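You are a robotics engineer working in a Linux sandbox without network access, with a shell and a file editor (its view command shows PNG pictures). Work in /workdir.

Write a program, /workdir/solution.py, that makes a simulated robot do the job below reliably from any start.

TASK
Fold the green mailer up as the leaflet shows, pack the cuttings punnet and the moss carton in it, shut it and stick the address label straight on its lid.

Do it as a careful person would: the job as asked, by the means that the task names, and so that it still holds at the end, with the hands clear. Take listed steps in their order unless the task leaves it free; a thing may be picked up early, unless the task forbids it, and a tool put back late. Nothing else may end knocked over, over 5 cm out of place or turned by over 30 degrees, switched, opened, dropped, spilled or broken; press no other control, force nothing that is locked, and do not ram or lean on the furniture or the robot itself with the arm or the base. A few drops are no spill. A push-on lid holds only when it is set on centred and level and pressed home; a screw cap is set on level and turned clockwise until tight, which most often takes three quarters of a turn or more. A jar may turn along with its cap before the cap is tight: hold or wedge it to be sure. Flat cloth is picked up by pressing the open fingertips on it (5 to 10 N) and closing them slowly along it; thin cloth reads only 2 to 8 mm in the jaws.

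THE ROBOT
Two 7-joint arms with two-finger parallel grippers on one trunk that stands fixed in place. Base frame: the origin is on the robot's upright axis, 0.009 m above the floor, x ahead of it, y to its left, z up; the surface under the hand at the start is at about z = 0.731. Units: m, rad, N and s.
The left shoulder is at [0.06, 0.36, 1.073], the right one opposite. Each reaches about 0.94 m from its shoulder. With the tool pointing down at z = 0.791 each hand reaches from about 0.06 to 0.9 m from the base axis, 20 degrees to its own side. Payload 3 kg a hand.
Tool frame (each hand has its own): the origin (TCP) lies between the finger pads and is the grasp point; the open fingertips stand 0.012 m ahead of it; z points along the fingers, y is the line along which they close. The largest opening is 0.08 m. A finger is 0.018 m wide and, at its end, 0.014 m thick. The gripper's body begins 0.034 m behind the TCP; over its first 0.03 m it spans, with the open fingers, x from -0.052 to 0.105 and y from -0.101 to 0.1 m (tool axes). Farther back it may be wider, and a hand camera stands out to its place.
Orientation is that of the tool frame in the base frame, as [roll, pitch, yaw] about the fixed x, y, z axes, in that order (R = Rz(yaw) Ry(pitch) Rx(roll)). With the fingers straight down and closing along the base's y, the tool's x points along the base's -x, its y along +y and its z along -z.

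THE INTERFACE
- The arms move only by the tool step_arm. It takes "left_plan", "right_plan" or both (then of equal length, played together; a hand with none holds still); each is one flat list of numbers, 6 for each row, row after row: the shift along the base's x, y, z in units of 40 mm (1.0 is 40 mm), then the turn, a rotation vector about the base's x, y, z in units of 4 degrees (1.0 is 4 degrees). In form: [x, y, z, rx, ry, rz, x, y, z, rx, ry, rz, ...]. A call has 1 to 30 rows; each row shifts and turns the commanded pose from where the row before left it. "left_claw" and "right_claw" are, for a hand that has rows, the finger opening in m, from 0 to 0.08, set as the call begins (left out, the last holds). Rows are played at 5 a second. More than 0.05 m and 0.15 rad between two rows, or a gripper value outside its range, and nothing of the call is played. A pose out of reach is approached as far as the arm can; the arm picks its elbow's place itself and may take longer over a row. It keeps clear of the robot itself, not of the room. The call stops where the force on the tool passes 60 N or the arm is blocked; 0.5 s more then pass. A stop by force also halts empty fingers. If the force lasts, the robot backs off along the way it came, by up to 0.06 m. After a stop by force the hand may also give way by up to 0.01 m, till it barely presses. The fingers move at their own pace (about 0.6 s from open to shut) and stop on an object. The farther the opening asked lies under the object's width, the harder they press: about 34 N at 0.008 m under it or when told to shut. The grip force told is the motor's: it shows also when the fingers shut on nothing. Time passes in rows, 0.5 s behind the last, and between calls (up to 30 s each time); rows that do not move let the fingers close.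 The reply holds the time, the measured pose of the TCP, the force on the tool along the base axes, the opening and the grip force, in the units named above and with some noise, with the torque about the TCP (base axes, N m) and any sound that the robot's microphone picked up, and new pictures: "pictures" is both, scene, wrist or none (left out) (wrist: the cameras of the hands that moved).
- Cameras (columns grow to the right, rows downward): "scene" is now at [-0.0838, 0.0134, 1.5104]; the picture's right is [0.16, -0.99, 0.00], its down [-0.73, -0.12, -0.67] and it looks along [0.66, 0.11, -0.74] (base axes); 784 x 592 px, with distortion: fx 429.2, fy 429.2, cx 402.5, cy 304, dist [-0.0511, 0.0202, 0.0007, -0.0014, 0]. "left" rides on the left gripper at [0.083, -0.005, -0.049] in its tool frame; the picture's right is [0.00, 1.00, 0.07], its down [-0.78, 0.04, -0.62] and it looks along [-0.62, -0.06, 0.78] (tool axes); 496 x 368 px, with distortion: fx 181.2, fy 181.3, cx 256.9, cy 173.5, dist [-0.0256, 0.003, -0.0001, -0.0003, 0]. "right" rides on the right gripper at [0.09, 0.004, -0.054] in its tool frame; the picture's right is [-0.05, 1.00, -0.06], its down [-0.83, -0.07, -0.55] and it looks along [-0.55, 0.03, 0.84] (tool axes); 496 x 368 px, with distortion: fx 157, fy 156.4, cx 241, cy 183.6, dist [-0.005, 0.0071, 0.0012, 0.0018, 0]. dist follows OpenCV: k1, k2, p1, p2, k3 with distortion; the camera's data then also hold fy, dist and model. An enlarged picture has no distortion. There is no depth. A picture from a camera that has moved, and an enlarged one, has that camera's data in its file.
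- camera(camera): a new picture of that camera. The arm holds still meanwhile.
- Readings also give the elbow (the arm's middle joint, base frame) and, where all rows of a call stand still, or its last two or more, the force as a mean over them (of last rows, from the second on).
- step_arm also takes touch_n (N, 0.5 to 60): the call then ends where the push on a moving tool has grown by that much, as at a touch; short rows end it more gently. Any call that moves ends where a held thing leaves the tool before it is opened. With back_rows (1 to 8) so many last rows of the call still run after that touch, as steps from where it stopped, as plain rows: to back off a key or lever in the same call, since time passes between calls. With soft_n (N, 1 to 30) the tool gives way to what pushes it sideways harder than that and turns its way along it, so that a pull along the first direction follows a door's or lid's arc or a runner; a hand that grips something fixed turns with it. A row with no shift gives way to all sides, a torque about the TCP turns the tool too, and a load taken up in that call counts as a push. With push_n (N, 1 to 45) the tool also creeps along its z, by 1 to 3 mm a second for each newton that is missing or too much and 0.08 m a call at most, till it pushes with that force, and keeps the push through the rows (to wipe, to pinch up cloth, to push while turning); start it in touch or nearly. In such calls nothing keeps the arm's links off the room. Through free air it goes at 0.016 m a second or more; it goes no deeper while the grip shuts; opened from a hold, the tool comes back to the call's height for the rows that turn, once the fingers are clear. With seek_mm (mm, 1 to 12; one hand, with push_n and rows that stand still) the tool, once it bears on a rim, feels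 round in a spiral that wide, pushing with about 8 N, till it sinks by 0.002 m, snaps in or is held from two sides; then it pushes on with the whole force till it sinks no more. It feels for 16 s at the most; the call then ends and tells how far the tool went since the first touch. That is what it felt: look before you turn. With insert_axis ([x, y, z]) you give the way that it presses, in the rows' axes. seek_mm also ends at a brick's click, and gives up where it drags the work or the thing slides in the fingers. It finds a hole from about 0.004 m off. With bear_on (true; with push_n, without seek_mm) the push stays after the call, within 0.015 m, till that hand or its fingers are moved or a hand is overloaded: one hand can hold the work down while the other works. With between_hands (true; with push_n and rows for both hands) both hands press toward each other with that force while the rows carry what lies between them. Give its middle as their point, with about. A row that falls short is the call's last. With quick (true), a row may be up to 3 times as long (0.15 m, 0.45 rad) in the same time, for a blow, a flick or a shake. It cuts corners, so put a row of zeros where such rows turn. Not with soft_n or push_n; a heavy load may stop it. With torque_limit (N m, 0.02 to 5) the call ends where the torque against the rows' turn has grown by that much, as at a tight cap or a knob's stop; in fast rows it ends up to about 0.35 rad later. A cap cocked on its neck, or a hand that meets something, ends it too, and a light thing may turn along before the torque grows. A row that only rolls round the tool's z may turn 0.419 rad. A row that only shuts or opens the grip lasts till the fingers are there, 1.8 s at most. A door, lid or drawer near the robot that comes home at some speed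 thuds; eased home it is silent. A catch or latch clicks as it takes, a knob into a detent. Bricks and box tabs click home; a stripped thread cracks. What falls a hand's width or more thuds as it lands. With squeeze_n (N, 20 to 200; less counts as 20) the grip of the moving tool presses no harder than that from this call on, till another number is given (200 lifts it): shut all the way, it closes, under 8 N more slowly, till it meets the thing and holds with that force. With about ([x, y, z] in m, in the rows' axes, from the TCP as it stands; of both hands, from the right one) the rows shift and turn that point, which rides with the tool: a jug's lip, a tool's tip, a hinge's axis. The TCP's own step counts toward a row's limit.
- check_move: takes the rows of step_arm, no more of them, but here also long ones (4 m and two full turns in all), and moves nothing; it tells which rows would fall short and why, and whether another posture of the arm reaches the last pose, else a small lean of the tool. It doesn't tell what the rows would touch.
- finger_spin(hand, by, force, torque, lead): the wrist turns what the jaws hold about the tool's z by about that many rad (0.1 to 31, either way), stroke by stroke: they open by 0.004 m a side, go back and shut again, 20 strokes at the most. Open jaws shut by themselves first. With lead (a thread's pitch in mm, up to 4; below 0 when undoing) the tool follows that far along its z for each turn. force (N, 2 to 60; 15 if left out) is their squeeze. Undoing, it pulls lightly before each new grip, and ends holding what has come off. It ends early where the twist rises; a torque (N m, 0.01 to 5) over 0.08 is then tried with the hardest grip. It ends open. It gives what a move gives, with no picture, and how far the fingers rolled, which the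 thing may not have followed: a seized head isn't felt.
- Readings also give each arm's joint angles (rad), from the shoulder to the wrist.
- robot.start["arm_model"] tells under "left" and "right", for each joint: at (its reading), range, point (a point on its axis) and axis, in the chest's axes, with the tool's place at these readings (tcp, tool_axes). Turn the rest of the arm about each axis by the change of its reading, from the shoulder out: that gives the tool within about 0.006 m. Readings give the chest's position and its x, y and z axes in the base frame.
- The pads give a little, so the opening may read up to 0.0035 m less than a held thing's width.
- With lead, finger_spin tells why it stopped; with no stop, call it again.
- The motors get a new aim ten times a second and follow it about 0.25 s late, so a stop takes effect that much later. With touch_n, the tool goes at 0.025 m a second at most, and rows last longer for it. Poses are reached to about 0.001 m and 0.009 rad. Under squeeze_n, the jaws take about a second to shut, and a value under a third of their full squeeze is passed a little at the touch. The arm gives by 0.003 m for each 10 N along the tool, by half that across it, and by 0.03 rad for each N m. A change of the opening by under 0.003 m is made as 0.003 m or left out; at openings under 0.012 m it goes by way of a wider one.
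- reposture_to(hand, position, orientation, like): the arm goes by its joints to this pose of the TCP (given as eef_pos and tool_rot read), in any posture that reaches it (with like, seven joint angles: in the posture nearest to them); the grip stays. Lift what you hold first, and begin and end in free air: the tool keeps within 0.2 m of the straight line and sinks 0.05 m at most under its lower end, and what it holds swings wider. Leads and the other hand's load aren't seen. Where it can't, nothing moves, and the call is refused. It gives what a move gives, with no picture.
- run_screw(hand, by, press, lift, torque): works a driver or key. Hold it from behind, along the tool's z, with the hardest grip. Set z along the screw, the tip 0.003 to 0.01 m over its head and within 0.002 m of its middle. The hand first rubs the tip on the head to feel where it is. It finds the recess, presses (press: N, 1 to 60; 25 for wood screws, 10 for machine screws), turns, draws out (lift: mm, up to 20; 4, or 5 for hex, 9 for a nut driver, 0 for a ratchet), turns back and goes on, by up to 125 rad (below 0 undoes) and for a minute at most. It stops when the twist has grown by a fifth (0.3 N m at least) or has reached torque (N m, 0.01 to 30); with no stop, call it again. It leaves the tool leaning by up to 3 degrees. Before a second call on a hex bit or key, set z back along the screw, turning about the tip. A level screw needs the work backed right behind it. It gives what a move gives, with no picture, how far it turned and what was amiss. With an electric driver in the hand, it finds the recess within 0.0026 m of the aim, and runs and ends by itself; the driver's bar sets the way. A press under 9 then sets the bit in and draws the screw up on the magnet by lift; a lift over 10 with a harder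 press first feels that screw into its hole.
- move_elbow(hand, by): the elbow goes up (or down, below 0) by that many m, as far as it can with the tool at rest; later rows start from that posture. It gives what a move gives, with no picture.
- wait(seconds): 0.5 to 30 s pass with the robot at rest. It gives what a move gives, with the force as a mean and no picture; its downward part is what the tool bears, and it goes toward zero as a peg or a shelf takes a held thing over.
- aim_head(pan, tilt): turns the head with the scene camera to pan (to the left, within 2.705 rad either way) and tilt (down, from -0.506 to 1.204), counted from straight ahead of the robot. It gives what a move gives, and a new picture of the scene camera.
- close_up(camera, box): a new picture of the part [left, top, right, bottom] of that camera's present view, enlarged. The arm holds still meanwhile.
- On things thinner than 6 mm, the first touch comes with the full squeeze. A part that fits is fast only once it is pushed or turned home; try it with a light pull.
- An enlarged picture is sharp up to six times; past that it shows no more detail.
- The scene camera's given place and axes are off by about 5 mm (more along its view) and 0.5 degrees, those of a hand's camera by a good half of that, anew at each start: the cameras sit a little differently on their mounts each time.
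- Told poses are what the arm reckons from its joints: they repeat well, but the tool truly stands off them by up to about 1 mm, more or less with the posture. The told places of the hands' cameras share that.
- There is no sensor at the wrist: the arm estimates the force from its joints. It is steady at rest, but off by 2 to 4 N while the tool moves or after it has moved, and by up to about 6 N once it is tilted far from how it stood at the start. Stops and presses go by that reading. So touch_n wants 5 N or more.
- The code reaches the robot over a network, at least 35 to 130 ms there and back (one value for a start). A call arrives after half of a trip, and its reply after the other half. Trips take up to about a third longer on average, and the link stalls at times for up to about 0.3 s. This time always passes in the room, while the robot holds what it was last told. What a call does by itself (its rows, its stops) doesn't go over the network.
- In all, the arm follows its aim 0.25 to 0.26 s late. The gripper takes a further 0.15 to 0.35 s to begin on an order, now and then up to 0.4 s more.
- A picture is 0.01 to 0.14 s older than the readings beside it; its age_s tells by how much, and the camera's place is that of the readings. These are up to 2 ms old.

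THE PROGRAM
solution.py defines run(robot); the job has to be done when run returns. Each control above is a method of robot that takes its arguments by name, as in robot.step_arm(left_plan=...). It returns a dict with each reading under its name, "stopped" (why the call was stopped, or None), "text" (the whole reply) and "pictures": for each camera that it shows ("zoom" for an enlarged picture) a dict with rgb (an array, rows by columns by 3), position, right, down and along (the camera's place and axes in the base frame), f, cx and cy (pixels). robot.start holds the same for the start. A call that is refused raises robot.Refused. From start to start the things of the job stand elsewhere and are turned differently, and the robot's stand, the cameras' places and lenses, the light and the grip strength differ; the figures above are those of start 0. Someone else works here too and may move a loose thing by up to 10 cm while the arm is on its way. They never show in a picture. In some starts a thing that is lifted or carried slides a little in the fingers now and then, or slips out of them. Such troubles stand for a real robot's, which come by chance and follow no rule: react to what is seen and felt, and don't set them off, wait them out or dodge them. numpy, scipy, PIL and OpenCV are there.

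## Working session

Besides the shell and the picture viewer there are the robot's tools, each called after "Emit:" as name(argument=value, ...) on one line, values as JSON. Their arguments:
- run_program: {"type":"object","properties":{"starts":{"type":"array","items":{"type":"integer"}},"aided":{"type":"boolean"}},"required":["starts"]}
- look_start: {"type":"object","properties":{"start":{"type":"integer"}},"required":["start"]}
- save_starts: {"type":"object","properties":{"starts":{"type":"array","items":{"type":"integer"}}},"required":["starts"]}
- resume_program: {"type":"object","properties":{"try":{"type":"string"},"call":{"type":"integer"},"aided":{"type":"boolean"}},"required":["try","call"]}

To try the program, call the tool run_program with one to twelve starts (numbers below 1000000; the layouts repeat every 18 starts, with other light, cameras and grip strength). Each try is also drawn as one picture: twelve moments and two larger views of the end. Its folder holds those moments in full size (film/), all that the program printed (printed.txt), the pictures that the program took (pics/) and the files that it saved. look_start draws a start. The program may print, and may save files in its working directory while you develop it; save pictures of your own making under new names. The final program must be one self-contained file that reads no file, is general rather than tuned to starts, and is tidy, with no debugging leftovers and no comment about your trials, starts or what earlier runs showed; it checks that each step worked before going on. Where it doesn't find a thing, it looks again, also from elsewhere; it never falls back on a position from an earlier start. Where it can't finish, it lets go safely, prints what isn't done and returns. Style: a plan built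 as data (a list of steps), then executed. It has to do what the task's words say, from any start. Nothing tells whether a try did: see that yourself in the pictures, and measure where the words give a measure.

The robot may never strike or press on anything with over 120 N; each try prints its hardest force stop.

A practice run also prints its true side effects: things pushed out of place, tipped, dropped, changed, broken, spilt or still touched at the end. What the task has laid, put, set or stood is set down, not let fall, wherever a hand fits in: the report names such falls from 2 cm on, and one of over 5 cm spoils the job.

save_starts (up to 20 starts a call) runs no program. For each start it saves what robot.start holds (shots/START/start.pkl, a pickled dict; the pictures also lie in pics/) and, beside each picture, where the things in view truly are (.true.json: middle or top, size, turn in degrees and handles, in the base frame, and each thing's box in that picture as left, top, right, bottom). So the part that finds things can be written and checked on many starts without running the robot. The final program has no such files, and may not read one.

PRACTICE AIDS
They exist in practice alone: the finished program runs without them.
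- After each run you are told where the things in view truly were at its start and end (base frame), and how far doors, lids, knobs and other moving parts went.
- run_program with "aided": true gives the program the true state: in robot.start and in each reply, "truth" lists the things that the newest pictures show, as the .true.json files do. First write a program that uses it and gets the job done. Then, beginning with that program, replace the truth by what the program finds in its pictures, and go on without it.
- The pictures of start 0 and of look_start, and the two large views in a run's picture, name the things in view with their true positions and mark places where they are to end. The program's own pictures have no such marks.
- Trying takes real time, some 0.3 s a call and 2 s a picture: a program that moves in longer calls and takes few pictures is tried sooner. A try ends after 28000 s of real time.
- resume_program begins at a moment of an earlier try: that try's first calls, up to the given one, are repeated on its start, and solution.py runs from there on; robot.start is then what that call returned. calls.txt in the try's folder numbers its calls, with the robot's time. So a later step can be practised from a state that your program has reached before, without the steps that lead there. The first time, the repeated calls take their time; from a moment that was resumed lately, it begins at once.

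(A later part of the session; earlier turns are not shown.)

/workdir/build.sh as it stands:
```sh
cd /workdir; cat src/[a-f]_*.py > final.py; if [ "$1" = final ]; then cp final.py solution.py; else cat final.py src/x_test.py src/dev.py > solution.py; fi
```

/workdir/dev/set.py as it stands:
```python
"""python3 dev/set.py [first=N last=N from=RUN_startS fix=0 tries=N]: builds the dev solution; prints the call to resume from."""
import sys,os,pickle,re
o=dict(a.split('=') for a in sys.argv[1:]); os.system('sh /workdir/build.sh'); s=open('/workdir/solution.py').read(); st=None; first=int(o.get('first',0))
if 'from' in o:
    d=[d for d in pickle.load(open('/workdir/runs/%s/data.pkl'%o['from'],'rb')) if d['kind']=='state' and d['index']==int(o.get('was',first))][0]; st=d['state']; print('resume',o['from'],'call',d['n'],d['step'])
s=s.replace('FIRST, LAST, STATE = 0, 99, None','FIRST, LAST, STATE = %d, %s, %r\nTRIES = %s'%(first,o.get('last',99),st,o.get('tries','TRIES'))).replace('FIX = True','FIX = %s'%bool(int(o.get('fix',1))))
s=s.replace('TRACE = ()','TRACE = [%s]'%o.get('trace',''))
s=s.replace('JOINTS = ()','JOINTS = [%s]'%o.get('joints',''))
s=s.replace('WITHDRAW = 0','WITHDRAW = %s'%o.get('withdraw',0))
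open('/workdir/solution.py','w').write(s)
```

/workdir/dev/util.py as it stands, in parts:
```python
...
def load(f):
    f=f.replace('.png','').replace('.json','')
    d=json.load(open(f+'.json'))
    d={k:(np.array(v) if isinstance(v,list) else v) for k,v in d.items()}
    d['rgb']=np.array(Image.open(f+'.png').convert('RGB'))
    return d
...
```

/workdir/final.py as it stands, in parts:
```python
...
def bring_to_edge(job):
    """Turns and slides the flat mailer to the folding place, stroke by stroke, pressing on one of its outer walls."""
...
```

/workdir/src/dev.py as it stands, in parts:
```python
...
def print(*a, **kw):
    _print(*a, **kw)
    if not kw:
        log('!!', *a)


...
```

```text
truly, at the end (base frame, m): green mailer middle [0.493, 0.188, 0.736], turned -93.0 degrees; address label middle [0.492, 0.169, 0.798], turned -93.0 degrees; clear pane middle [0.507, -0.448, 0.79], turned -116.0 degrees; clear pane middle [0.47, -0.43, 0.79], turned -116.0 degrees; clear pane middle [0.54, -0.464, 0.79], turned -116.0 degrees; clear pane middle [0.572, -0.48, 0.79], turned -116.0 degrees; corner post middle [0.648, -0.487, 0.801], turned -107.0 degrees; corner post middle [0.659, -0.452, 0.801], turned -107.0 degrees; corner post middle [0.638, -0.522, 0.801], turned -107.0 degrees; green mailer left wall top middle [0.498, 0.273, 0.799], turned to 94.8 degrees (shut 90.0, open 0.0); corner post middle [0.67, -0.417, 0.801], turned -107.0 degrees; pane holder middle [0.521, -0.455, 0.747], turned -116.0 degrees; green mailer left outer wall middle [0.498, 0.276, 0.768], turned to 89.6 degrees (shut 90.0, open 0.0); green mailer left lid wing middle [0.499, 0.261, 0.774], turned to 98.2 degrees (shut 90.0, open 0.0); green mailer left inner wall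 middle [0.498, 0.269, 0.768], turned to 84.5 degrees (shut 90.0, open 0.0); green mailer left front ear middle [0.469, 0.275, 0.766], turned to 89.4 degrees (shut 90.0, open 0.0)
truly, parts that move: green mailer right front ear turns from 90 (shut) to 0 (open) degrees: -0 at the start, -10.3 to 150.2 on the way, 89.4 at the end; green mailer right outer wall turns from 90 (shut) to 0 (open) degrees: -0 at the start, -1.6 to 90.4 on the way, 89.6 at the end; green mailer right wall top turns from 90 (shut) to 0 (open) degrees: -0 at the start, -0.3 to 97.1 on the way, 92.6 at the end; green mailer right inner wall turns from 90 (shut) to 0 (open) degrees: -0 at the start, -0 to 104.5 on the way, 86.7 at the end; green mailer front wall turns from 90 (shut) to 0 (open) degrees: 0 at the start, 0 to 141.4 on the way, 89.3 at the end; green mailer right back ear turns from 90 (shut) to 0 (open) degrees: 0 at the start, -23.5 to 153.2 on the way, 89.4 at the end; green mailer back wall turns from 90 (shut) to 0 (open) degrees: -0 at the start, -0 to 146.4 on the way, 91.1 at the end; green mailer tuck flap turns from 90 (shut) to 0 (open) degrees: -0 at the start, -0 to 114.6 on the way, 88.1 at the end
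The mailer is folded, packed, shut and labelled.

start 114: the program ran to its end; ended at 925 s after 565 calls; force stops 0; side effects: none; picture: runs/052_start114/film.png
truly, at the start (base frame, m): green mailer middle [0.575, 0.301, 0.751], turned -103.0 degrees; cuttings punnet middle [0.467, 0.021, 0.76], turned -71.0 degrees; green mailer inside top [0.579, 0.3, 0.752], turned -103.0 degrees; moss carton middle [0.635, -0.192, 0.758], turned 95.0 degrees; address label middle [0.586, -0.029, 0.825], turned -77.0 degrees; green mailer right front ear middle [0.471, 0.215, 0.751], turned to -0.0 degrees (shut 90.0, open 0.0); green mailer front wall middle [0.494, 0.32, 0.751], turned to 0.0 degrees (shut 90.0, open 0.0); green mailer right outer wall middle [0.547, 0.184, 0.751], turned to -0.0 degrees (shut 90.0, open 0.0); green mailer right wall top middle [0.539, 0.15, 0.751], turned to -0.0 degrees (shut 90.0, open 0.0); green mailer right inner wall middle [0.531, 0.117, 0.751], turned to -0.0 degrees (shut 90.0, open 0.0); label feeder middle [0.63, -0.019, 0.787], turned -77.0 degrees; green mailer left front ear middle [0.52, 0.424, 0.751], turned to -0.0 degrees (shut 90.0, open 0.0); green mailer right back ear middle [0.629, 0.177, 0.751], turned to 0.0 degrees (shut 90.0, open 0.0); green mailer back wall middle [0.656, 0.282, 0.751], turned to -0.0 degrees (shut 90.0, open 0.0); green mailer left outer wall middle [0.602, 0.417, 0.751], turned to -0.0 degrees (shut 90.0, open 0.0); clear pane middle [0.62, -0.415, 0.805], turned -106.0 degrees
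truly, at the end (base frame, m): green mailer middle [0.469, 0.211, 0.751], turned -82.0 degrees; address label middle [0.471, 0.193, 0.813], turned -82.0 degrees; light switch rocker middle [0.824, 0.425, 1.202], turned to 7.0 degrees (shut -7.0, open 7.0); clear pane middle [0.62, -0.415, 0.805], turned -106.0 degrees; green mailer left wall top middle [0.457, 0.296, 0.814], turned to 94.7 degrees (shut 90.0, open 0.0); clear pane middle [0.656, -0.425, 0.805], turned -106.0 degrees; green mailer left lid wing middle [0.46, 0.285, 0.789], turned to 97.7 degrees (shut 90.0, open 0.0); green mailer left outer wall middle [0.456, 0.299, 0.783], turned to 89.6 degrees (shut 90.0, open 0.0); green mailer left inner wall middle [0.457, 0.292, 0.783], turned to 84.6 degrees (shut 90.0, open 0.0); clear pane middle [0.695, -0.436, 0.805], turned -106.0 degrees; green mailer left front ear middle [0.428, 0.291, 0.781], turned to 89.4 degrees (shut 90.0, open 0.0); green mailer lid middle [0.469, 0.211, 0.811], turned to 91.5 degrees (shut 90.0, open 0.0); clear pane middle [0.73, -0.446, 0.805], turned -106.0 degrees; pane holder middle [0.675, -0.431, 0.762], turned -106.0 degrees; green mailer back wall middle [0.519, 0.218, 0.782], turned to 91.1 degrees (shut 90.0, open 0.0); green mailer tuck flap middle [0.42, 0.204, 0.781], turned to 88.1 degrees (shut 90.0, open 0.0)
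truly, parts that move: green mailer right front ear turns from 90 (shut) to 0 (open) degrees: -0 at the start, -10.1 to 151.4 on the way, 89.4 at the end; green mailer front wall turns from 90 (shut) to 0 (open) degrees: 0 at the start, 0 to 141.4 on the way, 89.2 at the end; green mailer right outer wall turns from 90 (shut) to 0 (open) degrees: -0 at the start, -2 to 90.5 on the way, 89.6 at the end; green mailer right wall top turns from 90 (shut) to 0 (open) degrees: -0 at the start, -0.3 to 91.9 on the way, 91.7 at the end; green mailer right inner wall turns from 90 (shut) to 0 (open) degrees: -0 at the start, -0 to 111 on the way, 87.6 at the end; green mailer left front ear turns from 90 (shut) to 0 (open) degrees: -0 at the start, -10.1 to 151 on the way, 89.4 at the end; green mailer right back ear turns from 90 (shut) to 0 (open) degrees: 0 at the start, -21.4 to 154.6 on the way, 89.4 at the end; green mailer back wall turns from 90 (shut) to 0 (open) degrees: -0 at the start, -0 to 145.8 on the way, 91.1 at the end
The mailer is folded, packed, shut and labelled.

start 115: the program ran to its end; ended at 450 s after 297 calls; force stops 2, the hardest at 60 N; side effects: none; picture: runs/052_start115/film.png
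truly, at the start (base frame, m): green mailer middle [0.586, 0.196, 0.749], turned -103.0 degrees; cuttings punnet middle [0.53, -0.154, 0.759], turned -137.0 degrees; green mailer inside top [0.59, 0.195, 0.751], turned -103.0 degrees; moss carton middle [0.512, -0.287, 0.756], turned 88.0 degrees; address label middle [0.639, -0.115, 0.823], turned -100.0 degrees; green mailer back wall middle [0.667, 0.177, 0.749], turned to -0.0 degrees (shut 90.0, open 0.0); green mailer left outer wall middle [0.614, 0.313, 0.749], turned to -0.0 degrees (shut 90.0, open 0.0); green mailer left back ear middle [0.69, 0.282, 0.749], turned to 0.0 degrees (shut 90.0, open 0.0); green mailer front wall middle [0.505, 0.215, 0.749], turned to -0.0 degrees (shut 90.0, open 0.0); green mailer left wall top middle [0.622, 0.347, 0.749], turned to -0.0 degrees (shut 90.0, open 0.0); label feeder middle [0.683, -0.123, 0.785], turned -100.0 degrees; green mailer left front ear middle [0.531, 0.32, 0.749], turned to -0.0 degrees (shut 90.0, open 0.0); green mailer lid middle [0.746, 0.158, 0.749], turned to -0.0 degrees (shut 90.0, open 0.0); green mailer right outer wall middle [0.558, 0.08, 0.749], turned to -0.0 degrees (shut 90.0, open 0.0); green mailer right back ear middle [0.64, 0.073, 0.749], turned to 0.0 degrees (shut 90.0, open 0.0); green mailer left inner wall middle [0.629, 0.38, 0.749], turned to -0.0 degrees (shut 90.0, open 0.0)
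truly, at the end (base frame, m): green mailer middle [0.638, 0.236, 0.749], turned -87.0 degrees; cuttings punnet middle [0.607, -0.244, 0.759], turned -63.0 degrees; green mailer inside top [0.642, 0.236, 0.751], turned -87.0 degrees; moss carton middle [0.594, -0.371, 0.756], turned 70.0 degrees; address label middle [0.639, -0.115, 0.823], turned -100.0 degrees; clear pane middle [0.5, -0.502, 0.799], turned -87.0 degrees; clear pane middle [0.471, -0.504, 0.799], turned -87.0 degrees; clear pane middle [0.434, -0.506, 0.799], turned -87.0 degrees; corner post middle [0.635, -0.453, 0.809], turned -96.0 degrees; clear pane middle [0.4, -0.508, 0.799], turned -87.0 degrees; corner post middle [0.632, -0.487, 0.809], turned -96.0 degrees; corner post middle [0.629, -0.52, 0.809], turned -96.0 degrees; corner post middle [0.625, -0.553, 0.809], turned -96.0 degrees; pane holder middle [0.452, -0.505, 0.759], turned -87.0 degrees; green mailer left front ear middle [0.557, 0.339, 0.768], turned to 0.0 degrees (shut 90.0, open 0.0); post holder middle [0.63, -0.503, 0.76], turned -96.0 degrees
truly, parts that move: green mailer back wall turns from 90 (shut) to 0 (open) degrees: -0 at the start, -0 to 54.6 on the way, 20.3 at the end; green mailer left outer wall turns from 90 (shut) to 0 (open) degrees: -0 at the start, -0 to 0.7 on the way, 0 at the end; green mailer left back ear turns from 90 (shut) to 0 (open) degrees: 0 at the start, 0 to 0.3 on the way, 0.3 at the end; green mailer front wall turns from 90 (shut) to 0 (open) degrees: -0 at the start, -0 to 69.2 on the way, 37.1 at the end; green mailer left wall top turns from 90 (shut) to 0 (open) degrees: -0 at the start, -0 to 0.2 on the way, 0.1 at the end; green mailer left front ear turns from 90 (shut) to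 0 (open) degrees: -0 at the start, -0 to -0 on the way, 0 at the end; green mailer lid turns from 90 (shut) to 0 (open) degrees: -0 at the start, -0.2 to 0.5 on the way, -0.2 at the end; green mailer right outer wall turns from 90 (shut) to 0 (open) degrees: -0 at the start, -0 to 0.5 on the way, 0.1 at the end
Could not make room at the carton: stopped in row 7 (right hand): the force on the tool passed its limit at 60 N (the readings are from after the stop); the commanded pose is now the measured one
Could not crease the front and back walls: a pose is out of reach for the right hand
The right hand is hindered: a pose is out of reach for the right hand
Could not crease the front and back walls: the back wall stands at 9 degrees
Could not raise the back wall: a pose is out of reach for the left hand
The left hand is hindered: a pose is out of reach for the left hand
Could not raise the back wall: a pose is out of reach for the left hand
The left hand is hindered: a pose is out of reach for the left hand
Could not raise the back wall: stopped in row 3 (right hand): the force on the tool passed its limit at 60 N (the readings are from after the stop); the commanded pose is now the measured one
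Could not raise the back wall: a pose is out of reach for the left hand
The left hand is hindered: a pose is out of reach for the left hand
Not done: raise the back wall, raise the front wall, fold the right ears in, fold the left ears in, set the back wall upright, roll the right wall in, roll the left wall in, fold the left wing, turn the box back, fold the right wing, draw the box near, fold the tuck flap, pack the punnet, pack the carton, shut the lid, set the box clear, stick the label on, press the label down.

start 116: the program ran to its end; ended at 936 s after 541 calls; force stops 0; side effects: none; picture: runs/052_start116/film.png
truly, at the start (base frame, m): green mailer middle [0.573, 0.37, 0.734], turned 31.0 degrees; cuttings punnet middle [0.488, 0.036, 0.743], turned 1.0 degrees; green mailer inside top [0.571, 0.373, 0.735], turned 31.0 degrees; moss carton middle [0.493, -0.136, 0.741], turned 11.0 degrees; address label middle [0.612, 0.047, 0.808], turned -92.0 degrees; label feeder middle [0.657, 0.046, 0.77], turned -92.0 degrees; light switch rocker middle [0.857, 0.432, 1.185], turned to 7.0 degrees (shut -7.0, open 7.0); green mailer back wall middle [0.53, 0.441, 0.734], turned to -0.0 degrees (shut 90.0, open 0.0); green mailer left back ear middle [0.439, 0.384, 0.734], turned to 0.0 degrees (shut 90.0, open 0.0); green mailer left outer wall middle [0.47, 0.308, 0.734], turned to -0.0 degrees (shut 90.0, open 0.0); green mailer front wall middle [0.616, 0.299, 0.734], turned to 0.0 degrees (shut 90.0, open 0.0); corner post middle [0.628, -0.305, 0.796], turned -55.0 degrees; green mailer right back ear middle [0.623, 0.495, 0.734], turned to 0.0 degrees (shut 90.0, open 0.0); green mailer lid middle [0.488, 0.51, 0.734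], turned to -0.0 degrees (shut 90.0, open 0.0); green mailer right outer wall middle [0.676, 0.432, 0.734], turned to -0.0 degrees (shut 90.0, open 0.0); green mailer left wall top middle [0.441, 0.29, 0.734], turned to -0.0 degrees (shut 90.0, open 0.0)
truly, at the end (base frame, m): green mailer middle [0.494, 0.23, 0.734], turned -84.0 degrees; address label middle [0.501, 0.211, 0.797], turned -85.0 degrees; clear pane middle [0.515, -0.429, 0.785], turned -80.0 degrees; clear pane middle [0.481, -0.434, 0.785], turned -80.0 degrees; clear pane middle [0.552, -0.422, 0.785], turned -80.0 degrees; clear pane middle [0.583, -0.417, 0.785], turned -80.0 degrees; green mailer left wall top middle [0.485, 0.315, 0.797], turned to 94.7 degrees (shut 90.0, open 0.0); light switch rocker middle [0.857, 0.432, 1.185], turned to 7.0 degrees (shut -7.0, open 7.0); corner post middle [0.648, -0.334, 0.796], turned -55.0 degrees; green mailer left lid wing middle [0.488, 0.304, 0.772], turned to 97.9 degrees (shut 90.0, open 0.0); green mailer left outer wall middle [0.485, 0.318, 0.766], turned to 89.6 degrees (shut 90.0, open 0.0); corner post middle [0.668, -0.362, 0.796], turned -55.0 degrees; corner post middle [0.628, -0.305, 0.796], turned -55.0 degrees; green mailer left inner wall middle [0.486, 0.311, 0.766], turned to 84.6 degrees (shut 90.0, open 0.0); pane holder middle [0.534, -0.425, 0.744], turned -80.0 degrees; corner post middle [0.687, -0.39, 0.796], turned -55.0 degrees
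truly, parts that move: light switch rocker turns from -7 (shut) to 7 (open) degrees: 7 at the start, 7 to 7 on the way, 7 at the end; green mailer back wall turns from 90 (shut) to 0 (open) degrees: -0 at the start, -0 to 146 on the way, 91.1 at the end; green mailer left back ear turns from 90 (shut) to 0 (open) degrees: 0 at the start, -21.8 to 149.3 on the way, 89.5 at the end; green mailer left outer wall turns from 90 (shut) to 0 (open) degrees: -0 at the start, -2 to 90.4 on the way, 89.6 at the end; green mailer front wall turns from 90 (shut) to 0 (open) degrees: 0 at the start, 0 to 141.6 on the way, 89.3 at the end; green mailer right back ear turns from 90 (shut) to 0 (open) degrees: 0 at the start, -21.8 to 153.7 on the way, 89.4 at the end; green mailer lid turns from 90 (shut) to 0 (open) degrees: -0 at the start, -87.3 to 91.5 on the way, 91.5 at the end; green mailer right outer wall turns from 90 (shut) to 0 (open) degrees: -0 at the start, -2 to 90.4 on the way, 89.6 at the end
The mailer is folded, packed, shut and labelled.

start 117: the program ran to its end; ended at 1108 s after 682 calls; force stops 0; side effects: none; picture: runs/052_start117/film.png
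truly, at the start (base frame, m): green mailer middle [0.603, 0.159, 0.744], turned 151.0 degrees; cuttings punnet middle [0.427, -0.384, 0.753], turned 6.0 degrees; green mailer inside top [0.601, 0.156, 0.745], turned 151.0 degrees; moss carton middle [0.389, -0.173, 0.75], turned 57.0 degrees; address label middle [0.472, -0.237, 0.818], turned -121.0 degrees; label feeder middle [0.51, -0.26, 0.78], turned -121.0 degrees; mailer leaflet middle [0.698, -0.364, 0.884], turned -94.0 degrees; green mailer front wall middle [0.643, 0.232, 0.744], turned to 0.0 degrees (shut 90.0, open 0.0); green mailer left outer wall middle [0.708, 0.101, 0.744], turned to -0.0 degrees (shut 90.0, open 0.0); green mailer back wall middle [0.562, 0.087, 0.744], turned to -0.0 degrees (shut 90.0, open 0.0); green mailer left front ear middle [0.736, 0.178, 0.744], turned to -0.0 degrees (shut 90.0, open 0.0); green mailer left back ear middle [0.657, 0.036, 0.744], turned to 0.0 degrees (shut 90.0, open 0.0); green mailer left wall top middle [0.738, 0.084, 0.744], turned to -0.0 degrees (shut 90.0, open 0.0); green mailer right outer wall middle [0.498, 0.217, 0.744], turned to -0.0 degrees (shut 90.0, open 0.0); green mailer right front ear middle [0.548, 0.283, 0.744], turned to -0.0 degrees (shut 90.0, open 0.0); green mailer tuck flap middle [0.485, -0.053, 0.744], turned to -0.0 degrees (shut 90.0, open 0.0)
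truly, at the end (base frame, m): green mailer middle [0.428, 0.149, 0.744], turned -98.0 degrees; address label middle [0.424, 0.129, 0.806], turned -98.0 degrees; corner post middle [0.546, -0.58, 0.808], turned -94.0 degrees; mailer leaflet middle [0.698, -0.364, 0.884], turned -94.0 degrees; clear pane middle [0.448, -0.567, 0.797], turned -66.0 degrees; clear pane middle [0.419, -0.58, 0.797], turned -66.0 degrees; corner post middle [0.544, -0.616, 0.808], turned -94.0 degrees; clear pane middle [0.383, -0.596, 0.797], turned -66.0 degrees; green mailer left wall top middle [0.439, 0.233, 0.807], turned to 94.8 degrees (shut 90.0, open 0.0); corner post middle [0.541, -0.652, 0.808], turned -94.0 degrees; label feeder middle [0.51, -0.26, 0.78], turned -121.0 degrees; clear pane middle [0.35, -0.611, 0.797], turned -66.0 degrees; corner post middle [0.539, -0.687, 0.808], turned -94.0 degrees; green mailer left outer wall middle [0.44, 0.236, 0.776], turned to 89.6 degrees (shut 90.0, open 0.0); green mailer left lid wing middle [0.439, 0.223, 0.782], turned to 95.5 degrees (shut 90.0, open 0.0); pane holder middle [0.401, -0.588, 0.754], turned -66.0 degrees
truly, parts that move: green mailer front wall turns from 90 (shut) to 0 (open) degrees: 0 at the start, 0 to 145.2 on the way, 89.2 at the end; green mailer left outer wall turns from 90 (shut) to 0 (open) degrees: -0 at the start, -2 to 90.4 on the way, 89.6 at the end; green mailer back wall turns from 90 (shut) to 0 (open) degrees: -0 at the start, -0 to 146.3 on the way, 91.1 at the end; green mailer left front ear turns from 90 (shut) to 0 (open) degrees: -0 at the start, -19.7 to 154 on the way, 89.5 at the end; green mailer left back ear turns from 90 (shut) to 0 (open) degrees: 0 at the start, -23.6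 to 154.1 on the way, 89.5 at the end; green mailer left wall top turns from 90 (shut) to 0 (open) degrees: -0 at the start, -0.4 to 99.4 on the way, 94.8 at the end; green mailer right outer wall turns from 90 (shut) to 0 (open) degrees: -0 at the start, -2 to 90.4 on the way, 89.6 at the end; green mailer right front ear turns from 90 (shut) to 0 (open) degrees: -0 at the start, -19.7 to 154.3 on the way, 89.4 at the end
Could not bring the mailer to the edge: the mailer does not look as it should
Could not bring the mailer to the edge: the flat mailer does not follow the fingers
Could not pack the punnet: the fingers came down on something
The mailer is folded, packed, shut and labelled.

start 122: the program ran to its end; ended at 965 s after 564 calls; force stops 0; side effects: none; picture: runs/052_start122/film.png
truly, at the start (base frame, m): green mailer middle [0.447, 0.318, 0.749], turned -45.0 degrees; cuttings punnet middle [0.58, -0.101, 0.758], turned -164.0 degrees; green mailer inside top [0.45, 0.321, 0.75], turned -45.0 degrees; moss carton middle [0.454, 0.01, 0.756], turned 116.0 degrees; address label middle [0.554, 0.048, 0.823], turned -90.0 degrees; mailer leaflet middle [0.815, -0.022, 0.889], turned -81.0 degrees; corner post middle [0.736, -0.296, 0.814], turned -94.0 degrees; corner post middle [0.733, -0.332, 0.814], turned -94.0 degrees; label feeder middle [0.599, 0.048, 0.785], turned -90.0 degrees; green mailer back wall middle [0.505, 0.377, 0.749], turned to -0.0 degrees (shut 90.0, open 0.0); green mailer lid middle [0.562, 0.435, 0.749], turned to -0.0 degrees (shut 90.0, open 0.0); corner post middle [0.731, -0.368, 0.814], turned -94.0 degrees; green mailer left back ear middle [0.428, 0.452, 0.749], turned to 0.0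 degrees (shut 90.0, open 0.0); clear pane middle [0.562, -0.346, 0.803], turned -115.0 degrees; green mailer right back ear middle [0.581, 0.301, 0.749], turned to 0.0 degrees (shut 90.0, open 0.0); green mailer left lid wing middle [0.491, 0.506, 0.749], turned to 0.0 degrees (shut 90.0, open 0.0)
truly, at the end (base frame, m): green mailer middle [0.476, 0.237, 0.749], turned -84.0 degrees; address label middle [0.478, 0.217, 0.811], turned -84.0 degrees; light switch rocker middle [0.779, 0.499, 1.2], turned to 7.0 degrees (shut -7.0, open 7.0); green mailer left wall top middle [0.466, 0.322, 0.812], turned to 94.8 degrees (shut 90.0, open 0.0); clear pane middle [0.562, -0.346, 0.803], turned -115.0 degrees; clear pane middle [0.53, -0.331, 0.803], turned -115.0 degrees; clear pane middle [0.599, -0.363, 0.803], turned -115.0 degrees; clear pane middle [0.628, -0.376, 0.803], turned -115.0 degrees; green mailer left lid wing middle [0.469, 0.312, 0.787], turned to 94.8 degrees (shut 90.0, open 0.0); green mailer left outer wall middle [0.466, 0.325, 0.781], turned to 89.6 degrees (shut 90.0, open 0.0); green mailer left inner wall middle [0.467, 0.318, 0.781], turned to 84.6 degrees (shut 90.0, open 0.0); green mailer left front ear middle [0.437, 0.319, 0.779], turned to 89.4 degrees (shut 90.0, open 0.0); green mailer lid middle [0.476, 0.237, 0.81], turned to 91.5 degrees (shut 90.0, open 0.0); pane holder middle [0.581, -0.355, 0.76], turned -115.0 degrees; corner post middle [0.728, -0.404, 0.814], turned -94.0 degrees; green mailer back wall middle [0.526, 0.242, 0.781], turned to 91.1 degrees (shut 90.0, open 0.0)
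truly, parts that move: green mailer back wall turns from 90 (shut) to 0 (open) degrees: -0 at the start, -0 to 146.5 on the way, 91.1 at the end; green mailer lid turns from 90 (shut) to 0 (open) degrees: -0 at the start, -86.6 to 91.5 on the way, 91.5 at the end; green mailer left back ear turns from 90 (shut) to 0 (open) degrees: 0 at the start, -23.9 to 149.2 on the way, 89.5 at the end; green mailer right back ear turns from 90 (shut) to 0 (open) degrees: 0 at the start, -24.1 to 156 on the way, 89.4 at the end; green mailer left lid wing turns from 90 (shut) to 0 (open) degrees: 0 at the start, 0 to 164 on the way, 94.8 at the end; light switch rocker turns from -7 (shut) to 7 (open) degrees: 7 at the start, 7 to 7 on the way, 7 at the end; green mailer front wall turns from 90 (shut) to 0 (open) degrees: 0 at the start, 0 to 141.8 on the way, 89.3 at the end; green mailer right outer wall turns from 90 (shut) to 0 (open) degrees: -0 at the start, -2 to 90.4 on the way, 89.6 at the end
The mailer is folded, packed, shut and labelled.

start 123: the program ran to its end; ended at 970 s after 556 calls; force stops 0; side effects: none; picture: runs/052_start123/film.png
truly, at the start (base frame, m): green mailer middle [0.498, 0.315, 0.749], turned -103.0 degrees; cuttings punnet middle [0.578, -0.191, 0.759], turned 44.0 degrees; green mailer inside top [0.502, 0.314, 0.751], turned -103.0 degrees; moss carton middle [0.424, -0.246, 0.756], turned 100.0 degrees; address label middle [0.457, -0.006, 0.823], turned -102.0 degrees; mailer leaflet middle [0.751, -0.178, 0.889], turned -84.0 degrees; light switch rocker middle [0.79, 0.362, 1.2], turned to 7.0 degrees (shut -7.0, open 7.0); label feeder middle [0.501, -0.015, 0.785], turned -102.0 degrees; green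 mailer left back ear middle [0.602, 0.401, 0.749], turned to 0.0 degrees (shut 90.0, open 0.0); green mailer left outer wall middle [0.525, 0.431, 0.749], turned to -0.0 degrees (shut 90.0, open 0.0); green mailer back wall middle [0.579, 0.296, 0.749], turned to -0.0 degrees (shut 90.0, open 0.0); green mailer left lid wing middle [0.681, 0.375, 0.749], turned to 0.0 degrees (shut 90.0, open 0.0); green mailer left wall top middle [0.533, 0.465, 0.749], turned to -0.0 degrees (shut 90.0, open 0.0); green mailer lid middle [0.659, 0.277, 0.749], turned to -0.0 degrees (shut 90.0, open 0.0); green mailer left inner wall middle [0.541, 0.498, 0.749], turned to -0.0 degrees (shut 90.0, open 0.0); green mailer left front ear middle [0.443, 0.438, 0.749], turned to -0.0 degrees (shut 90.0, open 0.0)
truly, at the end (base frame, m): green mailer middle [0.483, 0.238, 0.749], turned -92.0 degrees; address label middle [0.483, 0.219, 0.812], turned -93.0 degrees; light switch rocker middle [0.79, 0.362, 1.2], turned to 7.0 degrees (shut -7.0, open 7.0); clear pane middle [0.502, -0.475, 0.802], turned -58.0 degrees; clear pane middle [0.533, -0.456, 0.802], turned -58.0 degrees; corner post middle [0.593, -0.431, 0.813], turned -60.0 degrees; clear pane middle [0.472, -0.494, 0.802], turned -58.0 degrees; green mailer left wall top middle [0.487, 0.323, 0.812], turned to 94.8 degrees (shut 90.0, open 0.0); corner post middle [0.611, -0.462, 0.813], turned -60.0 degrees; clear pane middle [0.439, -0.515, 0.802], turned -58.0 degrees; corner post middle [0.629, -0.493, 0.813], turned -60.0 degrees; corner post middle [0.648, -0.524, 0.813], turned -60.0 degrees; green mailer left lid wing middle [0.488, 0.312, 0.787], turned to 98.3 degrees (shut 90.0, open 0.0); green mailer left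 outer wall middle [0.487, 0.327, 0.781], turned to 89.6 degrees (shut 90.0, open 0.0); green mailer left inner wall middle [0.487, 0.319, 0.781], turned to 84.6 degrees (shut 90.0, open 0.0); green mailer left front ear middle [0.458, 0.324, 0.779], turned to 89.4 degrees (shut 90.0, open 0.0)
truly, parts that move: light switch rocker turns from -7 (shut) to 7 (open) degrees: 7 at the start, 7 to 7 on the way, 7 at the end; green mailer left back ear turns from 90 (shut) to 0 (open) degrees: 0 at the start, -22.9 to 149.9 on the way, 89.5 at the end; green mailer left outer wall turns from 90 (shut) to 0 (open) degrees: -0 at the start, -2 to 90.4 on the way, 89.6 at the end; green mailer back wall turns from 90 (shut) to 0 (open) degrees: -0 at the start, -0 to 146.6 on the way, 91.1 at the end; green mailer left lid wing turns from 90 (shut) to 0 (open) degrees: 0 at the start, 0 to 165.1 on the way, 98.3 at the end; green mailer left wall top turns from 90 (shut) to 0 (open) degrees: -0 at the start, -0.3 to 99.4 on the way, 94.8 at the end; green mailer lid turns from 90 (shut) to 0 (open) degrees: -0 at the start, -87.6 to 91.5 on the way, 91.5 at the end; green mailer left inner wall turns from 90 (shut) to 0 (open) degrees: -0 at the start, -0 to 103.5 on the way, 84.6 at the end
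The mailer is folded, packed, shut and labelled.
```

```bash
cd /workdir
python3 dev/set.py fix=0 joints=3,6,9; ls runs/052_start115/pics | grep png | tr '\n' ' '
```

```text
000_left.png 000_right.png 000_scene.png 006_scene.png 007_scene.png 009_left.png 012_left.png 018_scene.png 019_scene.png 020_scene.png 021_scene.png 025_right.png 037_right.png 041_right.png 044_right.png 064_right.png 067_right.png 078_right.png 081_right.png 085_right.png 096_right.png 099_right.png 102_right.png 113_right.png 118_scene.png 119_left.png 120_right.png 128_scene.png 129_left.png 130_right.png 132_scene.png 133_left.png 134_right.png 142_scene.png 143_left.png 144_right.png 146_left.png 148_left.png 150_left.png 154_scene.png 157_left.png 160_right.png 164_right.png 173_scene.png 174_left.png 175_right.png 182_scene.png 183_left.png 184_right.png 189_scene.png 190_left.png 191_right.png 214_scene.png 215_left.png 216_right.png 226_scene.png 227_left.png 228_right.png 248_scene.png 249_left.png 250_right.png 259_scene.png 260_left.png 261_right.png 264_scene.png 265_left.png 266_right.png 287_scene.png 288_left.png 289_right.png 321_scene.png 322_left.png 323_right.png 
```

Emit:
run_program(starts=[115,109,117], aided=true)

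```text
start 115: the program ran to its end; ended at 423 s after 271 calls; force stops 1, the hardest at 102 N; side effects: none; picture: runs/053_start115/film.png
truly, at the start (base frame, m): green mailer middle [0.586, 0.196, 0.749], turned -103.0 degrees; cuttings punnet middle [0.53, -0.154, 0.759], turned -137.0 degrees; green mailer inside top [0.59, 0.195, 0.751], turned -103.0 degrees; moss carton middle [0.512, -0.287, 0.756], turned 88.0 degrees; address label middle [0.639, -0.115, 0.823], turned -100.0 degrees; green mailer back wall middle [0.667, 0.177, 0.749], turned to -0.0 degrees (shut 90.0, open 0.0); green mailer left outer wall middle [0.614, 0.313, 0.749], turned to -0.0 degrees (shut 90.0, open 0.0); green mailer left back ear middle [0.69, 0.282, 0.749], turned to 0.0 degrees (shut 90.0, open 0.0); green mailer front wall middle [0.505, 0.215, 0.749], turned to -0.0 degrees (shut 90.0, open 0.0); green mailer left wall top middle [0.622, 0.347, 0.749], turned to -0.0 degrees (shut 90.0, open 0.0); label feeder middle [0.683, -0.123, 0.785], turned -100.0 degrees; green mailer left front ear middle [0.531, 0.32, 0.749], turned to -0.0 degrees (shut 90.0, open 0.0); green mailer lid middle [0.746, 0.158, 0.749], turned to -0.0 degrees (shut 90.0, open 0.0); green mailer right outer wall middle [0.558, 0.08, 0.749], turned to -0.0 degrees (shut 90.0, open 0.0); green mailer right back ear middle [0.64, 0.073, 0.749], turned to 0.0 degrees (shut 90.0, open 0.0); green mailer left inner wall middle [0.629, 0.38, 0.749], turned to -0.0 degrees (shut 90.0, open 0.0)
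truly, at the end (base frame, m): green mailer middle [0.641, 0.234, 0.749], turned -85.0 degrees; cuttings punnet middle [0.6, -0.254, 0.759], turned -79.0 degrees; green mailer inside top [0.645, 0.235, 0.751], turned -85.0 degrees; moss carton middle [0.592, -0.379, 0.756], turned 66.0 degrees; address label middle [0.637, -0.138, 0.823], turned -96.0 degrees; clear pane middle [0.537, -0.532, 0.803], turned -68.0 degrees; clear pane middle [0.507, -0.544, 0.803], turned -68.0 degrees; corner post middle [0.636, -0.45, 0.814], turned -96.0 degrees; corner post middle [0.632, -0.485, 0.814], turned -96.0 degrees; clear pane middle [0.47, -0.559, 0.803], turned -68.0 degrees; corner post middle [0.629, -0.521, 0.814], turned -96.0 degrees; clear pane middle [0.437, -0.572, 0.803], turned -68.0 degrees; corner post middle [0.625, -0.557, 0.814], turned -96.0 degrees; green mailer left front ear middle [0.556, 0.335, 0.767], turned to 0.0 degrees (shut 90.0, open 0.0); pane holder middle [0.489, -0.552, 0.76], turned -68.0 degrees; green mailer left inner wall middle [0.624, 0.422, 0.749], turned to 0.0 degrees (shut 90.0, open 0.0)
truly, parts that move: green mailer back wall turns from 90 (shut) to 0 (open) degrees: -0 at the start, -0 to 55.8 on the way, 21.1 at the end; green mailer left outer wall turns from 90 (shut) to 0 (open) degrees: -0 at the start, -0 to 0.5 on the way, 0 at the end; green mailer left back ear turns from 90 (shut) to 0 (open) degrees: 0 at the start, 0 to 0.3 on the way, 0.3 at the end; green mailer front wall turns from 90 (shut) to 0 (open) degrees: -0 at the start, -0 to 67 on the way, 35.7 at the end; green mailer left wall top turns from 90 (shut) to 0 (open) degrees: -0 at the start, -0 to 0.2 on the way, 0.2 at the end; green mailer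 left front ear turns from 90 (shut) to 0 (open) degrees: -0 at the start, -0 to -0 on the way, 0 at the end; green mailer lid turns from 90 (shut) to 0 (open) degrees: -0 at the start, -0.2 to 0.5 on the way, -0.2 at the end; green mailer right outer wall turns from 90 (shut) to 0 (open) degrees: -0 at the start, -0 to 0.3 on the way, 0 at the end
Could not crease the front and back walls: a pose is out of reach for the right hand
The right hand is hindered: a pose is out of reach for the right hand
Could not crease the front and back walls: stopped in row 6 (right hand): the force on the tool passed its limit at 102 N (the readings are from after the stop); the commanded pose is now the measured one
Could not raise the back wall: a pose is out of reach for the left hand
The left hand is hindered: a pose is out of reach for the left hand
Could not raise the back wall: a pose is out of reach for the left hand
The left hand is hindered: a pose is out of reach for the left hand
Could not raise the back wall: a pose is out of reach for the left hand
The left hand is hindered: a pose is out of reach for the left hand
Could not raise the back wall: a pose is out of reach for the left hand
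The left hand is hindered: a pose is out of reach for the left hand
Not done: raise the back wall, raise the front wall, fold the right ears in, fold the left ears in, set the back wall upright, roll the right wall in, roll the left wall in, fold the left wing, turn the box back, fold the right wing, draw the box near, fold the tuck flap, pack the punnet, pack the carton, shut the lid, set the box clear, stick the label on, press the label down.

start 109: the program ran to its end; ended at 912 s after 528 calls; force stops 0; side effects: none; picture: runs/053_start109/film.png
truly, at the start (base frame, m): green mailer middle [0.487, 0.145, 0.736], turned -99.0 degrees; cuttings punnet middle [0.497, -0.423, 0.746], turned -39.0 degrees; green mailer inside top [0.491, 0.144, 0.738], turned -99.0 degrees; moss carton middle [0.371, -0.183, 0.743], turned 68.0 degrees; address label middle [0.491, -0.254, 0.81], turned -81.0 degrees; mailer leaflet middle [0.689, -0.357, 0.876], turned -103.0 degrees; label feeder middle [0.536, -0.247, 0.772], turned -81.0 degrees; green mailer lid middle [0.65, 0.118, 0.736], turned to -0.0 degrees (shut 90.0, open 0.0); green mailer left lid wing middle [0.666, 0.217, 0.736], turned to 0.0 degrees (shut 90.0, open 0.0); green mailer back wall middle [0.57, 0.131, 0.736], turned to -0.0 degrees (shut 90.0, open 0.0); green mailer left back ear middle [0.585, 0.238, 0.736], turned to 0.0 degrees (shut 90.0, open 0.0); green mailer tuck flap middle [0.726, 0.106, 0.736], turned to -0.0 degrees (shut 90.0, open 0.0); green mailer right lid wing middle [0.634, 0.019, 0.736], turned to 0.0 degrees (shut 90.0, open 0.0); green mailer right back ear middle [0.551, 0.025, 0.736], turned to 0.0 degrees (shut 90.0, open 0.0); light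 switch rocker middle [0.873, 0.11, 1.188], turned to 7.0 degrees (shut -7.0, open 7.0); green mailer left outer wall middle [0.507, 0.263, 0.736], turned to -0.0 degrees (shut 90.0, open 0.0)
truly, at the end (base frame, m): green mailer middle [0.479, 0.167, 0.736], turned -102.0 degrees; address label middle [0.478, 0.15, 0.799], turned -102.0 degrees; corner post middle [0.504, -0.581, 0.804], turned -102.0 degrees; mailer leaflet middle [0.689, -0.357, 0.876], turned -103.0 degrees; corner post middle [0.496, -0.618, 0.804], turned -102.0 degrees; green mailer left wall top middle [0.497, 0.25, 0.799], turned to 94.8 degrees (shut 90.0, open 0.0); corner post middle [0.488, -0.655, 0.804], turned -102.0 degrees; clear pane middle [0.349, -0.586, 0.793], turned -138.0 degrees; clear pane middle [0.323, -0.558, 0.793], turned -138.0 degrees; clear pane middle [0.374, -0.614, 0.793], turned -138.0 degrees; clear pane middle [0.295, -0.527, 0.793], turned -138.0 degrees; green mailer left outer wall middle [0.498, 0.253, 0.768], turned to 89.6 degrees (shut 90.0, open 0.0); green mailer left front ear middle [0.469, 0.256, 0.767], turned to 89.4 degrees (shut 90.0, open 0.0); green mailer left lid wing middle [0.496, 0.239, 0.774], turned to 98.1 degrees (shut 90.0, open 0.0); label feeder middle [0.536, -0.248, 0.772], turned -81.0 degrees; green mailer left inner wall middle [0.496, 0.246, 0.768], turned to 84.5 degrees (shut 90.0, open 0.0)
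truly, parts that move: green mailer lid turns from 90 (shut) to 0 (open) degrees: -0 at the start, -87.9 to 91.5 on the way, 91.5 at the end; green mailer left lid wing turns from 90 (shut) to 0 (open) degrees: 0 at the start, 0 to 164.3 on the way, 98.1 at the end; green mailer back wall turns from 90 (shut) to 0 (open) degrees: -0 at the start, -0 to 146.3 on the way, 91.1 at the end; green mailer left back ear turns from 90 (shut) to 0 (open) degrees: 0 at the start, -22.7 to 152.2 on the way, 89.5 at the end; green mailer tuck flap turns from 90 (shut) to 0 (open) degrees: -0 at the start, -0 to 114.4 on the way, 88.1 at the end; green mailer right lid wing turns from 90 (shut) to 0 (open) degrees: 0 at the start, 0 to 164.9 on the way, 96.4 at the end; green mailer right back ear turns from 90 (shut) to 0 (open) degrees: 0 at the start, -22.9 to 153.6 on the way, 89.4 at the end; light switch rocker turns from -7 (shut) to 7 (open) degrees: 7 at the start, 7 to 7 on the way, 7 at the end
The mailer is folded, packed, shut and labelled.

start 117: the program ran to its end; ended at 150 s after 91 calls; force stops 0; side effects: none; picture: runs/053_start117/film.png
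truly, at the start (base frame, m): green mailer middle [0.603, 0.159, 0.744], turned 151.0 degrees; cuttings punnet middle [0.427, -0.384, 0.753], turned 6.0 degrees; green mailer inside top [0.601, 0.156, 0.745], turned 151.0 degrees; moss carton middle [0.389, -0.173, 0.75], turned 57.0 degrees; address label middle [0.472, -0.237, 0.818], turned -121.0 degrees; label feeder middle [0.51, -0.26, 0.78], turned -121.0 degrees; mailer leaflet middle [0.698, -0.364, 0.884], turned -94.0 degrees; green mailer front wall middle [0.643, 0.232, 0.744], turned to 0.0 degrees (shut 90.0, open 0.0); green mailer left outer wall middle [0.708, 0.101, 0.744], turned to -0.0 degrees (shut 90.0, open 0.0); green mailer back wall middle [0.562, 0.087, 0.744], turned to -0.0 degrees (shut 90.0, open 0.0); green mailer left front ear middle [0.736, 0.178, 0.744], turned to -0.0 degrees (shut 90.0, open 0.0); green mailer left back ear middle [0.657, 0.036, 0.744], turned to 0.0 degrees (shut 90.0, open 0.0); green mailer left wall top middle [0.738, 0.084, 0.744], turned to -0.0 degrees (shut 90.0, open 0.0); green mailer right outer wall middle [0.498, 0.217, 0.744], turned to -0.0 degrees (shut 90.0, open 0.0); green mailer right front ear middle [0.548, 0.283, 0.744], turned to -0.0 degrees (shut 90.0, open 0.0); green mailer tuck flap middle [0.485, -0.053, 0.744], turned to -0.0 degrees (shut 90.0, open 0.0)
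truly, at the end (base frame, m): green mailer middle [0.493, 0.186, 0.744], turned -161.0 degrees; cuttings punnet middle [0.427, -0.384, 0.753], turned 6.0 degrees; green mailer inside top [0.494, 0.183, 0.745], turned -161.0 degrees; moss carton middle [0.356, -0.165, 0.75], turned 81.0 degrees; address label middle [0.472, -0.237, 0.818], turned -121.0 degrees; corner post middle [0.546, -0.58, 0.808], turned -94.0 degrees; mailer leaflet middle [0.698, -0.364, 0.884], turned -94.0 degrees; clear pane middle [0.448, -0.567, 0.797], turned -66.0 degrees; clear pane middle [0.419, -0.58, 0.797], turned -66.0 degrees; corner post middle [0.544, -0.616, 0.808], turned -94.0 degrees; clear pane middle [0.383, -0.596, 0.797], turned -66.0 degrees; corner post middle [0.541, -0.652, 0.808], turned -94.0 degrees; label feeder middle [0.51, -0.26, 0.78], turned -121.0 degrees; clear pane middle [0.35, -0.611, 0.797], turned -66.0 degrees; corner post middle [0.539, -0.687, 0.808], turned -94.0 degrees; pane holder middle [0.401, -0.588, 0.754], turned -66.0 degrees
truly, parts that move: green mailer front wall turns from 90 (shut) to 0 (open) degrees: 0 at the start, 0 to 0 on the way, 0 at the end; green mailer left outer wall turns from 90 (shut) to 0 (open) degrees: -0 at the start, -0 to -0 on the way, -0 at the end; green mailer back wall turns from 90 (shut) to 0 (open) degrees: -0 at the start, -0 to -0 on the way, -0 at the end; green mailer left front ear turns from 90 (shut) to 0 (open) degrees: -0 at the start, -0 to 0.1 on the way, 0.1 at the end; green mailer left back ear turns from 90 (shut) to 0 (open) degrees: 0 at the start, 0 to 0.1 on the way, 0.1 at the end; green mailer left wall top turns from 90 (shut) to 0 (open) degrees: -0 at the start, -0 to -0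 on the way, 0 at the end; green mailer right outer wall turns from 90 (shut) to 0 (open) degrees: -0 at the start, -0 to -0 on the way, -0 at the end; green mailer right front ear turns from 90 (shut) to 0 (open) degrees: -0 at the start, -0 to 0.1 on the way, 0.1 at the end
Could not bring the mailer to the edge: the mailer does not look as it should
Could not bring the mailer to the edge: the mailer does not look as it should
Could not bring the mailer to the edge: the mailer does not look as it should
Could not bring the mailer to the edge: the mailer does not look as it should
Not done: bring the mailer to the edge, tune the cameras, crease the front and back walls, raise the back wall, raise the front wall, fold the right ears in, fold the left ears in, set the back wall upright, roll the right wall in, roll the left wall in, fold the left wing, turn the box back, fold the right wing, draw the box near, fold the tuck flap, pack the punnet, pack the carton, shut the lid, set the box clear, stick the label on, press the label down.
```

```bash
cd /workdir; grep -v " q " runs/053_start115/log.txt | cut -c1-190 | head -48; echo; cut -c1-120 runs/053_start117/log.txt; python3 - <<'E'
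import pickle
for r in ('053_start115','047_start7','053_start117','047_start9'):
    s=[d for d in pickle.load(open('runs/%s/data.pkl'%r,'rb')) if d['kind']=='state' and d['index']==2][0]['state']; print(r,s['table'],s['station'])
E
```

```text
0 0s STEP 0 find the things | before: 0 0
5 7s   find mailer 001_scene True [-3.  4.] 1
14 26s   calib 0.91 (array([ 0.1,  0.7, -0.2]), -0.4)
15 26s   find feeder 005_scene True [-0. -4.] 0
16 26s   find punnet 006_scene True [-1. -0.] 1
17 26s   find carton 007_scene True [-1. -1.] 0
18 26s STEP 1 choose where to work | before: 2 1
18 26s STEP 2 make room at the punnet | before: 0 0
21 36s   find punnet 009_right True [ 2. -2.] -1
30 55s   find punnet 010_right True [-1. -1.] 0
30 55s STEP 3 make room at the carton | before: 3 8
33 61s   find carton 011_right True [ 1. -0.] -1
36 64s   find carton 012_right True [ 1. -0.] -1
45 80s   find carton 013_right True [2. 1.] -1
45 80s STEP 4 bring the mailer to the edge | before: 2 12
52 92s   look 014 0.86 d=0.8,0.2,0.4 
61 102s   look 017 0.85 d=0.1,0.3,-0.1 
65 104s   look 020 0.87 d=0.0,1.0,-0.1 
74 112s   look 023 0.86 d=0.4,0.2,-0.1 
78 114s   look 026 0.85 d=0.4,0.5,-0.1 
87 122s   look 029 0.87 d=0.6,-0.1,0.4 
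87 122s STEP 5 tune the cameras | before: 15 2
105 148s   calib 0.92 (array([ 0.5,  0.3, -0.2]), -0.3)
105 148s STEP 6 crease the front and back walls | before: 2 2
115 160s   look 039 0.85 d=0.4,-1.1,0.3 
123 175s   look 042 0.74 d=0.4,-0.3,-0.3 fw=29 
130 182s   look 045 0.81 d=0.4,-0.3,-0.1 
132 190s   > right hand out of reach, approached as far as the arm can: row 24 (row 24: the arm would meet the other arm; short by 0.005 m and 0.0 rad)
132 190s !! Could not crease the front and back walls: a pose is out of reach for the right hand
133 190s   > right hand out of reach, approached as far as the arm can: row 1 (row 1: the arm would meet the other arm; short by 0.004 m and 0.0 rad)
133 190s !! The right hand is hindered: a pose is out of reach for the right hand
152 222s   look 048 0.82 d=-0.2,-0.7,-0.4 fw=36 bw=21 
160 240s   > stopped in row 6 (right hand): the force on the tool passed its limit 
160 240s !! Could not crease the front and back walls: stopped in row 6 (right hand): the force on the tool passed its limit at 102 N (the readings are from after the stop); the commanded po
180 270s   look 051 0.83 d=0.0,-1.4,-0.3 
191 284s   look 054 0.87 d=1.0,-0.8,-0.0 
191 284s STEP 7 raise the back wall | before: 22 34
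196 287s   look 057 0.87 d=1.0,-0.7,-0.1 
197 291s   > left hand out of reach, approached as far as the arm can: row 8 (row 8: the arm is stretched; short by 0.021 m and 0.0 rad)
197 291s !! Could not raise the back wall: a pose is out of reach for the left hand
198 293s   > left hand out of reach, approached as far as the arm can: row 4 (row 4: the arm is stretched; short by 0.011 m and 0.0 rad)
198 293s !! The left hand is hindered: a pose is out of reach for the left hand
217 324s   look 060 0.86 d=0.3,-0.7,-0.1 
218 328s   > left hand out of reach, approached as far as the arm can: row 8 (row 8: the arm is stretched; short by 0.024 m and 0.0 rad)
218 328s !! Could not raise the back wall: a pose is out of reach for the left hand
219 330s   > left hand out of reach, approached as far as the arm can: row 4 (row 4: the arm is stretched; short by 0.011 m and 0.0 rad)
219 330s !! The left hand is hindered: a pose is out of reach for the left hand
239 363s   look 063 0.87 d=1.0,-0.6,-0.2 

0 0s STEP 0 find the things | before: 0 0
5 7s   find mailer 001_scene True [8. 6.] 0
14 27s   calib 0.93 (array([ 0.4, -0.2,  0.8]), -0.1)
15 27s   find feeder 005_scene True [-3. -2.] 0
16 27s   find punnet 006_scene True [-3. -0.] 0
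17 27s   find carton 007_scene True [-2. -0.] 0
18 27s STEP 1 choose where to work | before: 3 3
18 27s STEP 2 make room at the punnet | before: 0 0
18 27s STEP 3 make room at the carton | before: 0 0
19 34s   q step [-0.05 -0.34 -0.12  2.3  -0.04  1.18 -0.14]
20 37s   q step [ 0.11 -0.03  0.41  2.8   0.03  0.37  1.07]
21 37s   find carton 009_right True [-2. -1.] 0
22 39s   q step [ 0.22  0.27  0.2   2.75 -0.39  0.14  1.38]
23 41s   q step [ 0.25  0.3   0.16  2.74 -0.42  0.12  1.4 ]
24 42s   q step [ 0.26  0.3   0.16  2.74 -0.42  0.12  1.4 ]
25 44s   q step [ 0.26  0.28  0.18  2.79 -0.58  0.09  1.15]
26 46s   q step [ 0.01  0.11  0.49  2.85 -0.26  0.2   0.9 ]
27 46s   q step [ 0.03 -0.22  0.61  2.86  0.28  0.48  0.52]
28 48s   q step [ 0.03 -0.22  0.61  2.86  0.28  0.48  0.52]
29 48s   q step [-0.03 -0.1   0.65  2.87  0.17  0.36  0.6 ]
30 48s   find carton 010_right True [-1. -1.] 0
30 48s STEP 4 bring the mailer to the edge | before: 2 11
36 55s   look 011 0.89 d=-0.5,-0.3,0.0 
45 69s   look 014 0.23 d=-30.1,25.3,-41.9 FAILED
45 69s !! Could not bring the mailer to the edge: the mailer does not look as it should
58 94s   look 017 0.24 d=-30.1,25.3,-41.9 FAILED
58 94s !! Could not bring the mailer to the edge: the mailer does not look as it should
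71 115s   look 020 0.27 d=-30.1,25.3,-41.9 FAILED
71 115s !! Could not bring the mailer to the edge: the mailer does not look as it should
84 135s   look 023 0.28 d=-30.1,25.3,-41.9 FAILED
84 135s !! Could not bring the mailer to the edge: the mailer does not look as it should
91 150s !! Not done: bring the mailer to the edge, tune the cameras, crease the front and back walls, raise the back wal
91 150s END
053_start115 ([534.3, 486.8, 747.8], -100.0) ([569.21, 247.1, 747.8], -100.0)
047_start7 ([531.74, 483.79, 748.1], -99.8) ([564.08, 224.5, 748.1], -99.8)
053_start117 ([341.63, 370.9, 742.8], -93.0) ([411.05, 166.99, 742.8], -95.0)
047_start9 ([341.79, 370.98, 742.5], -93.4) ([409.79, 166.58, 742.5], -95.4)
```

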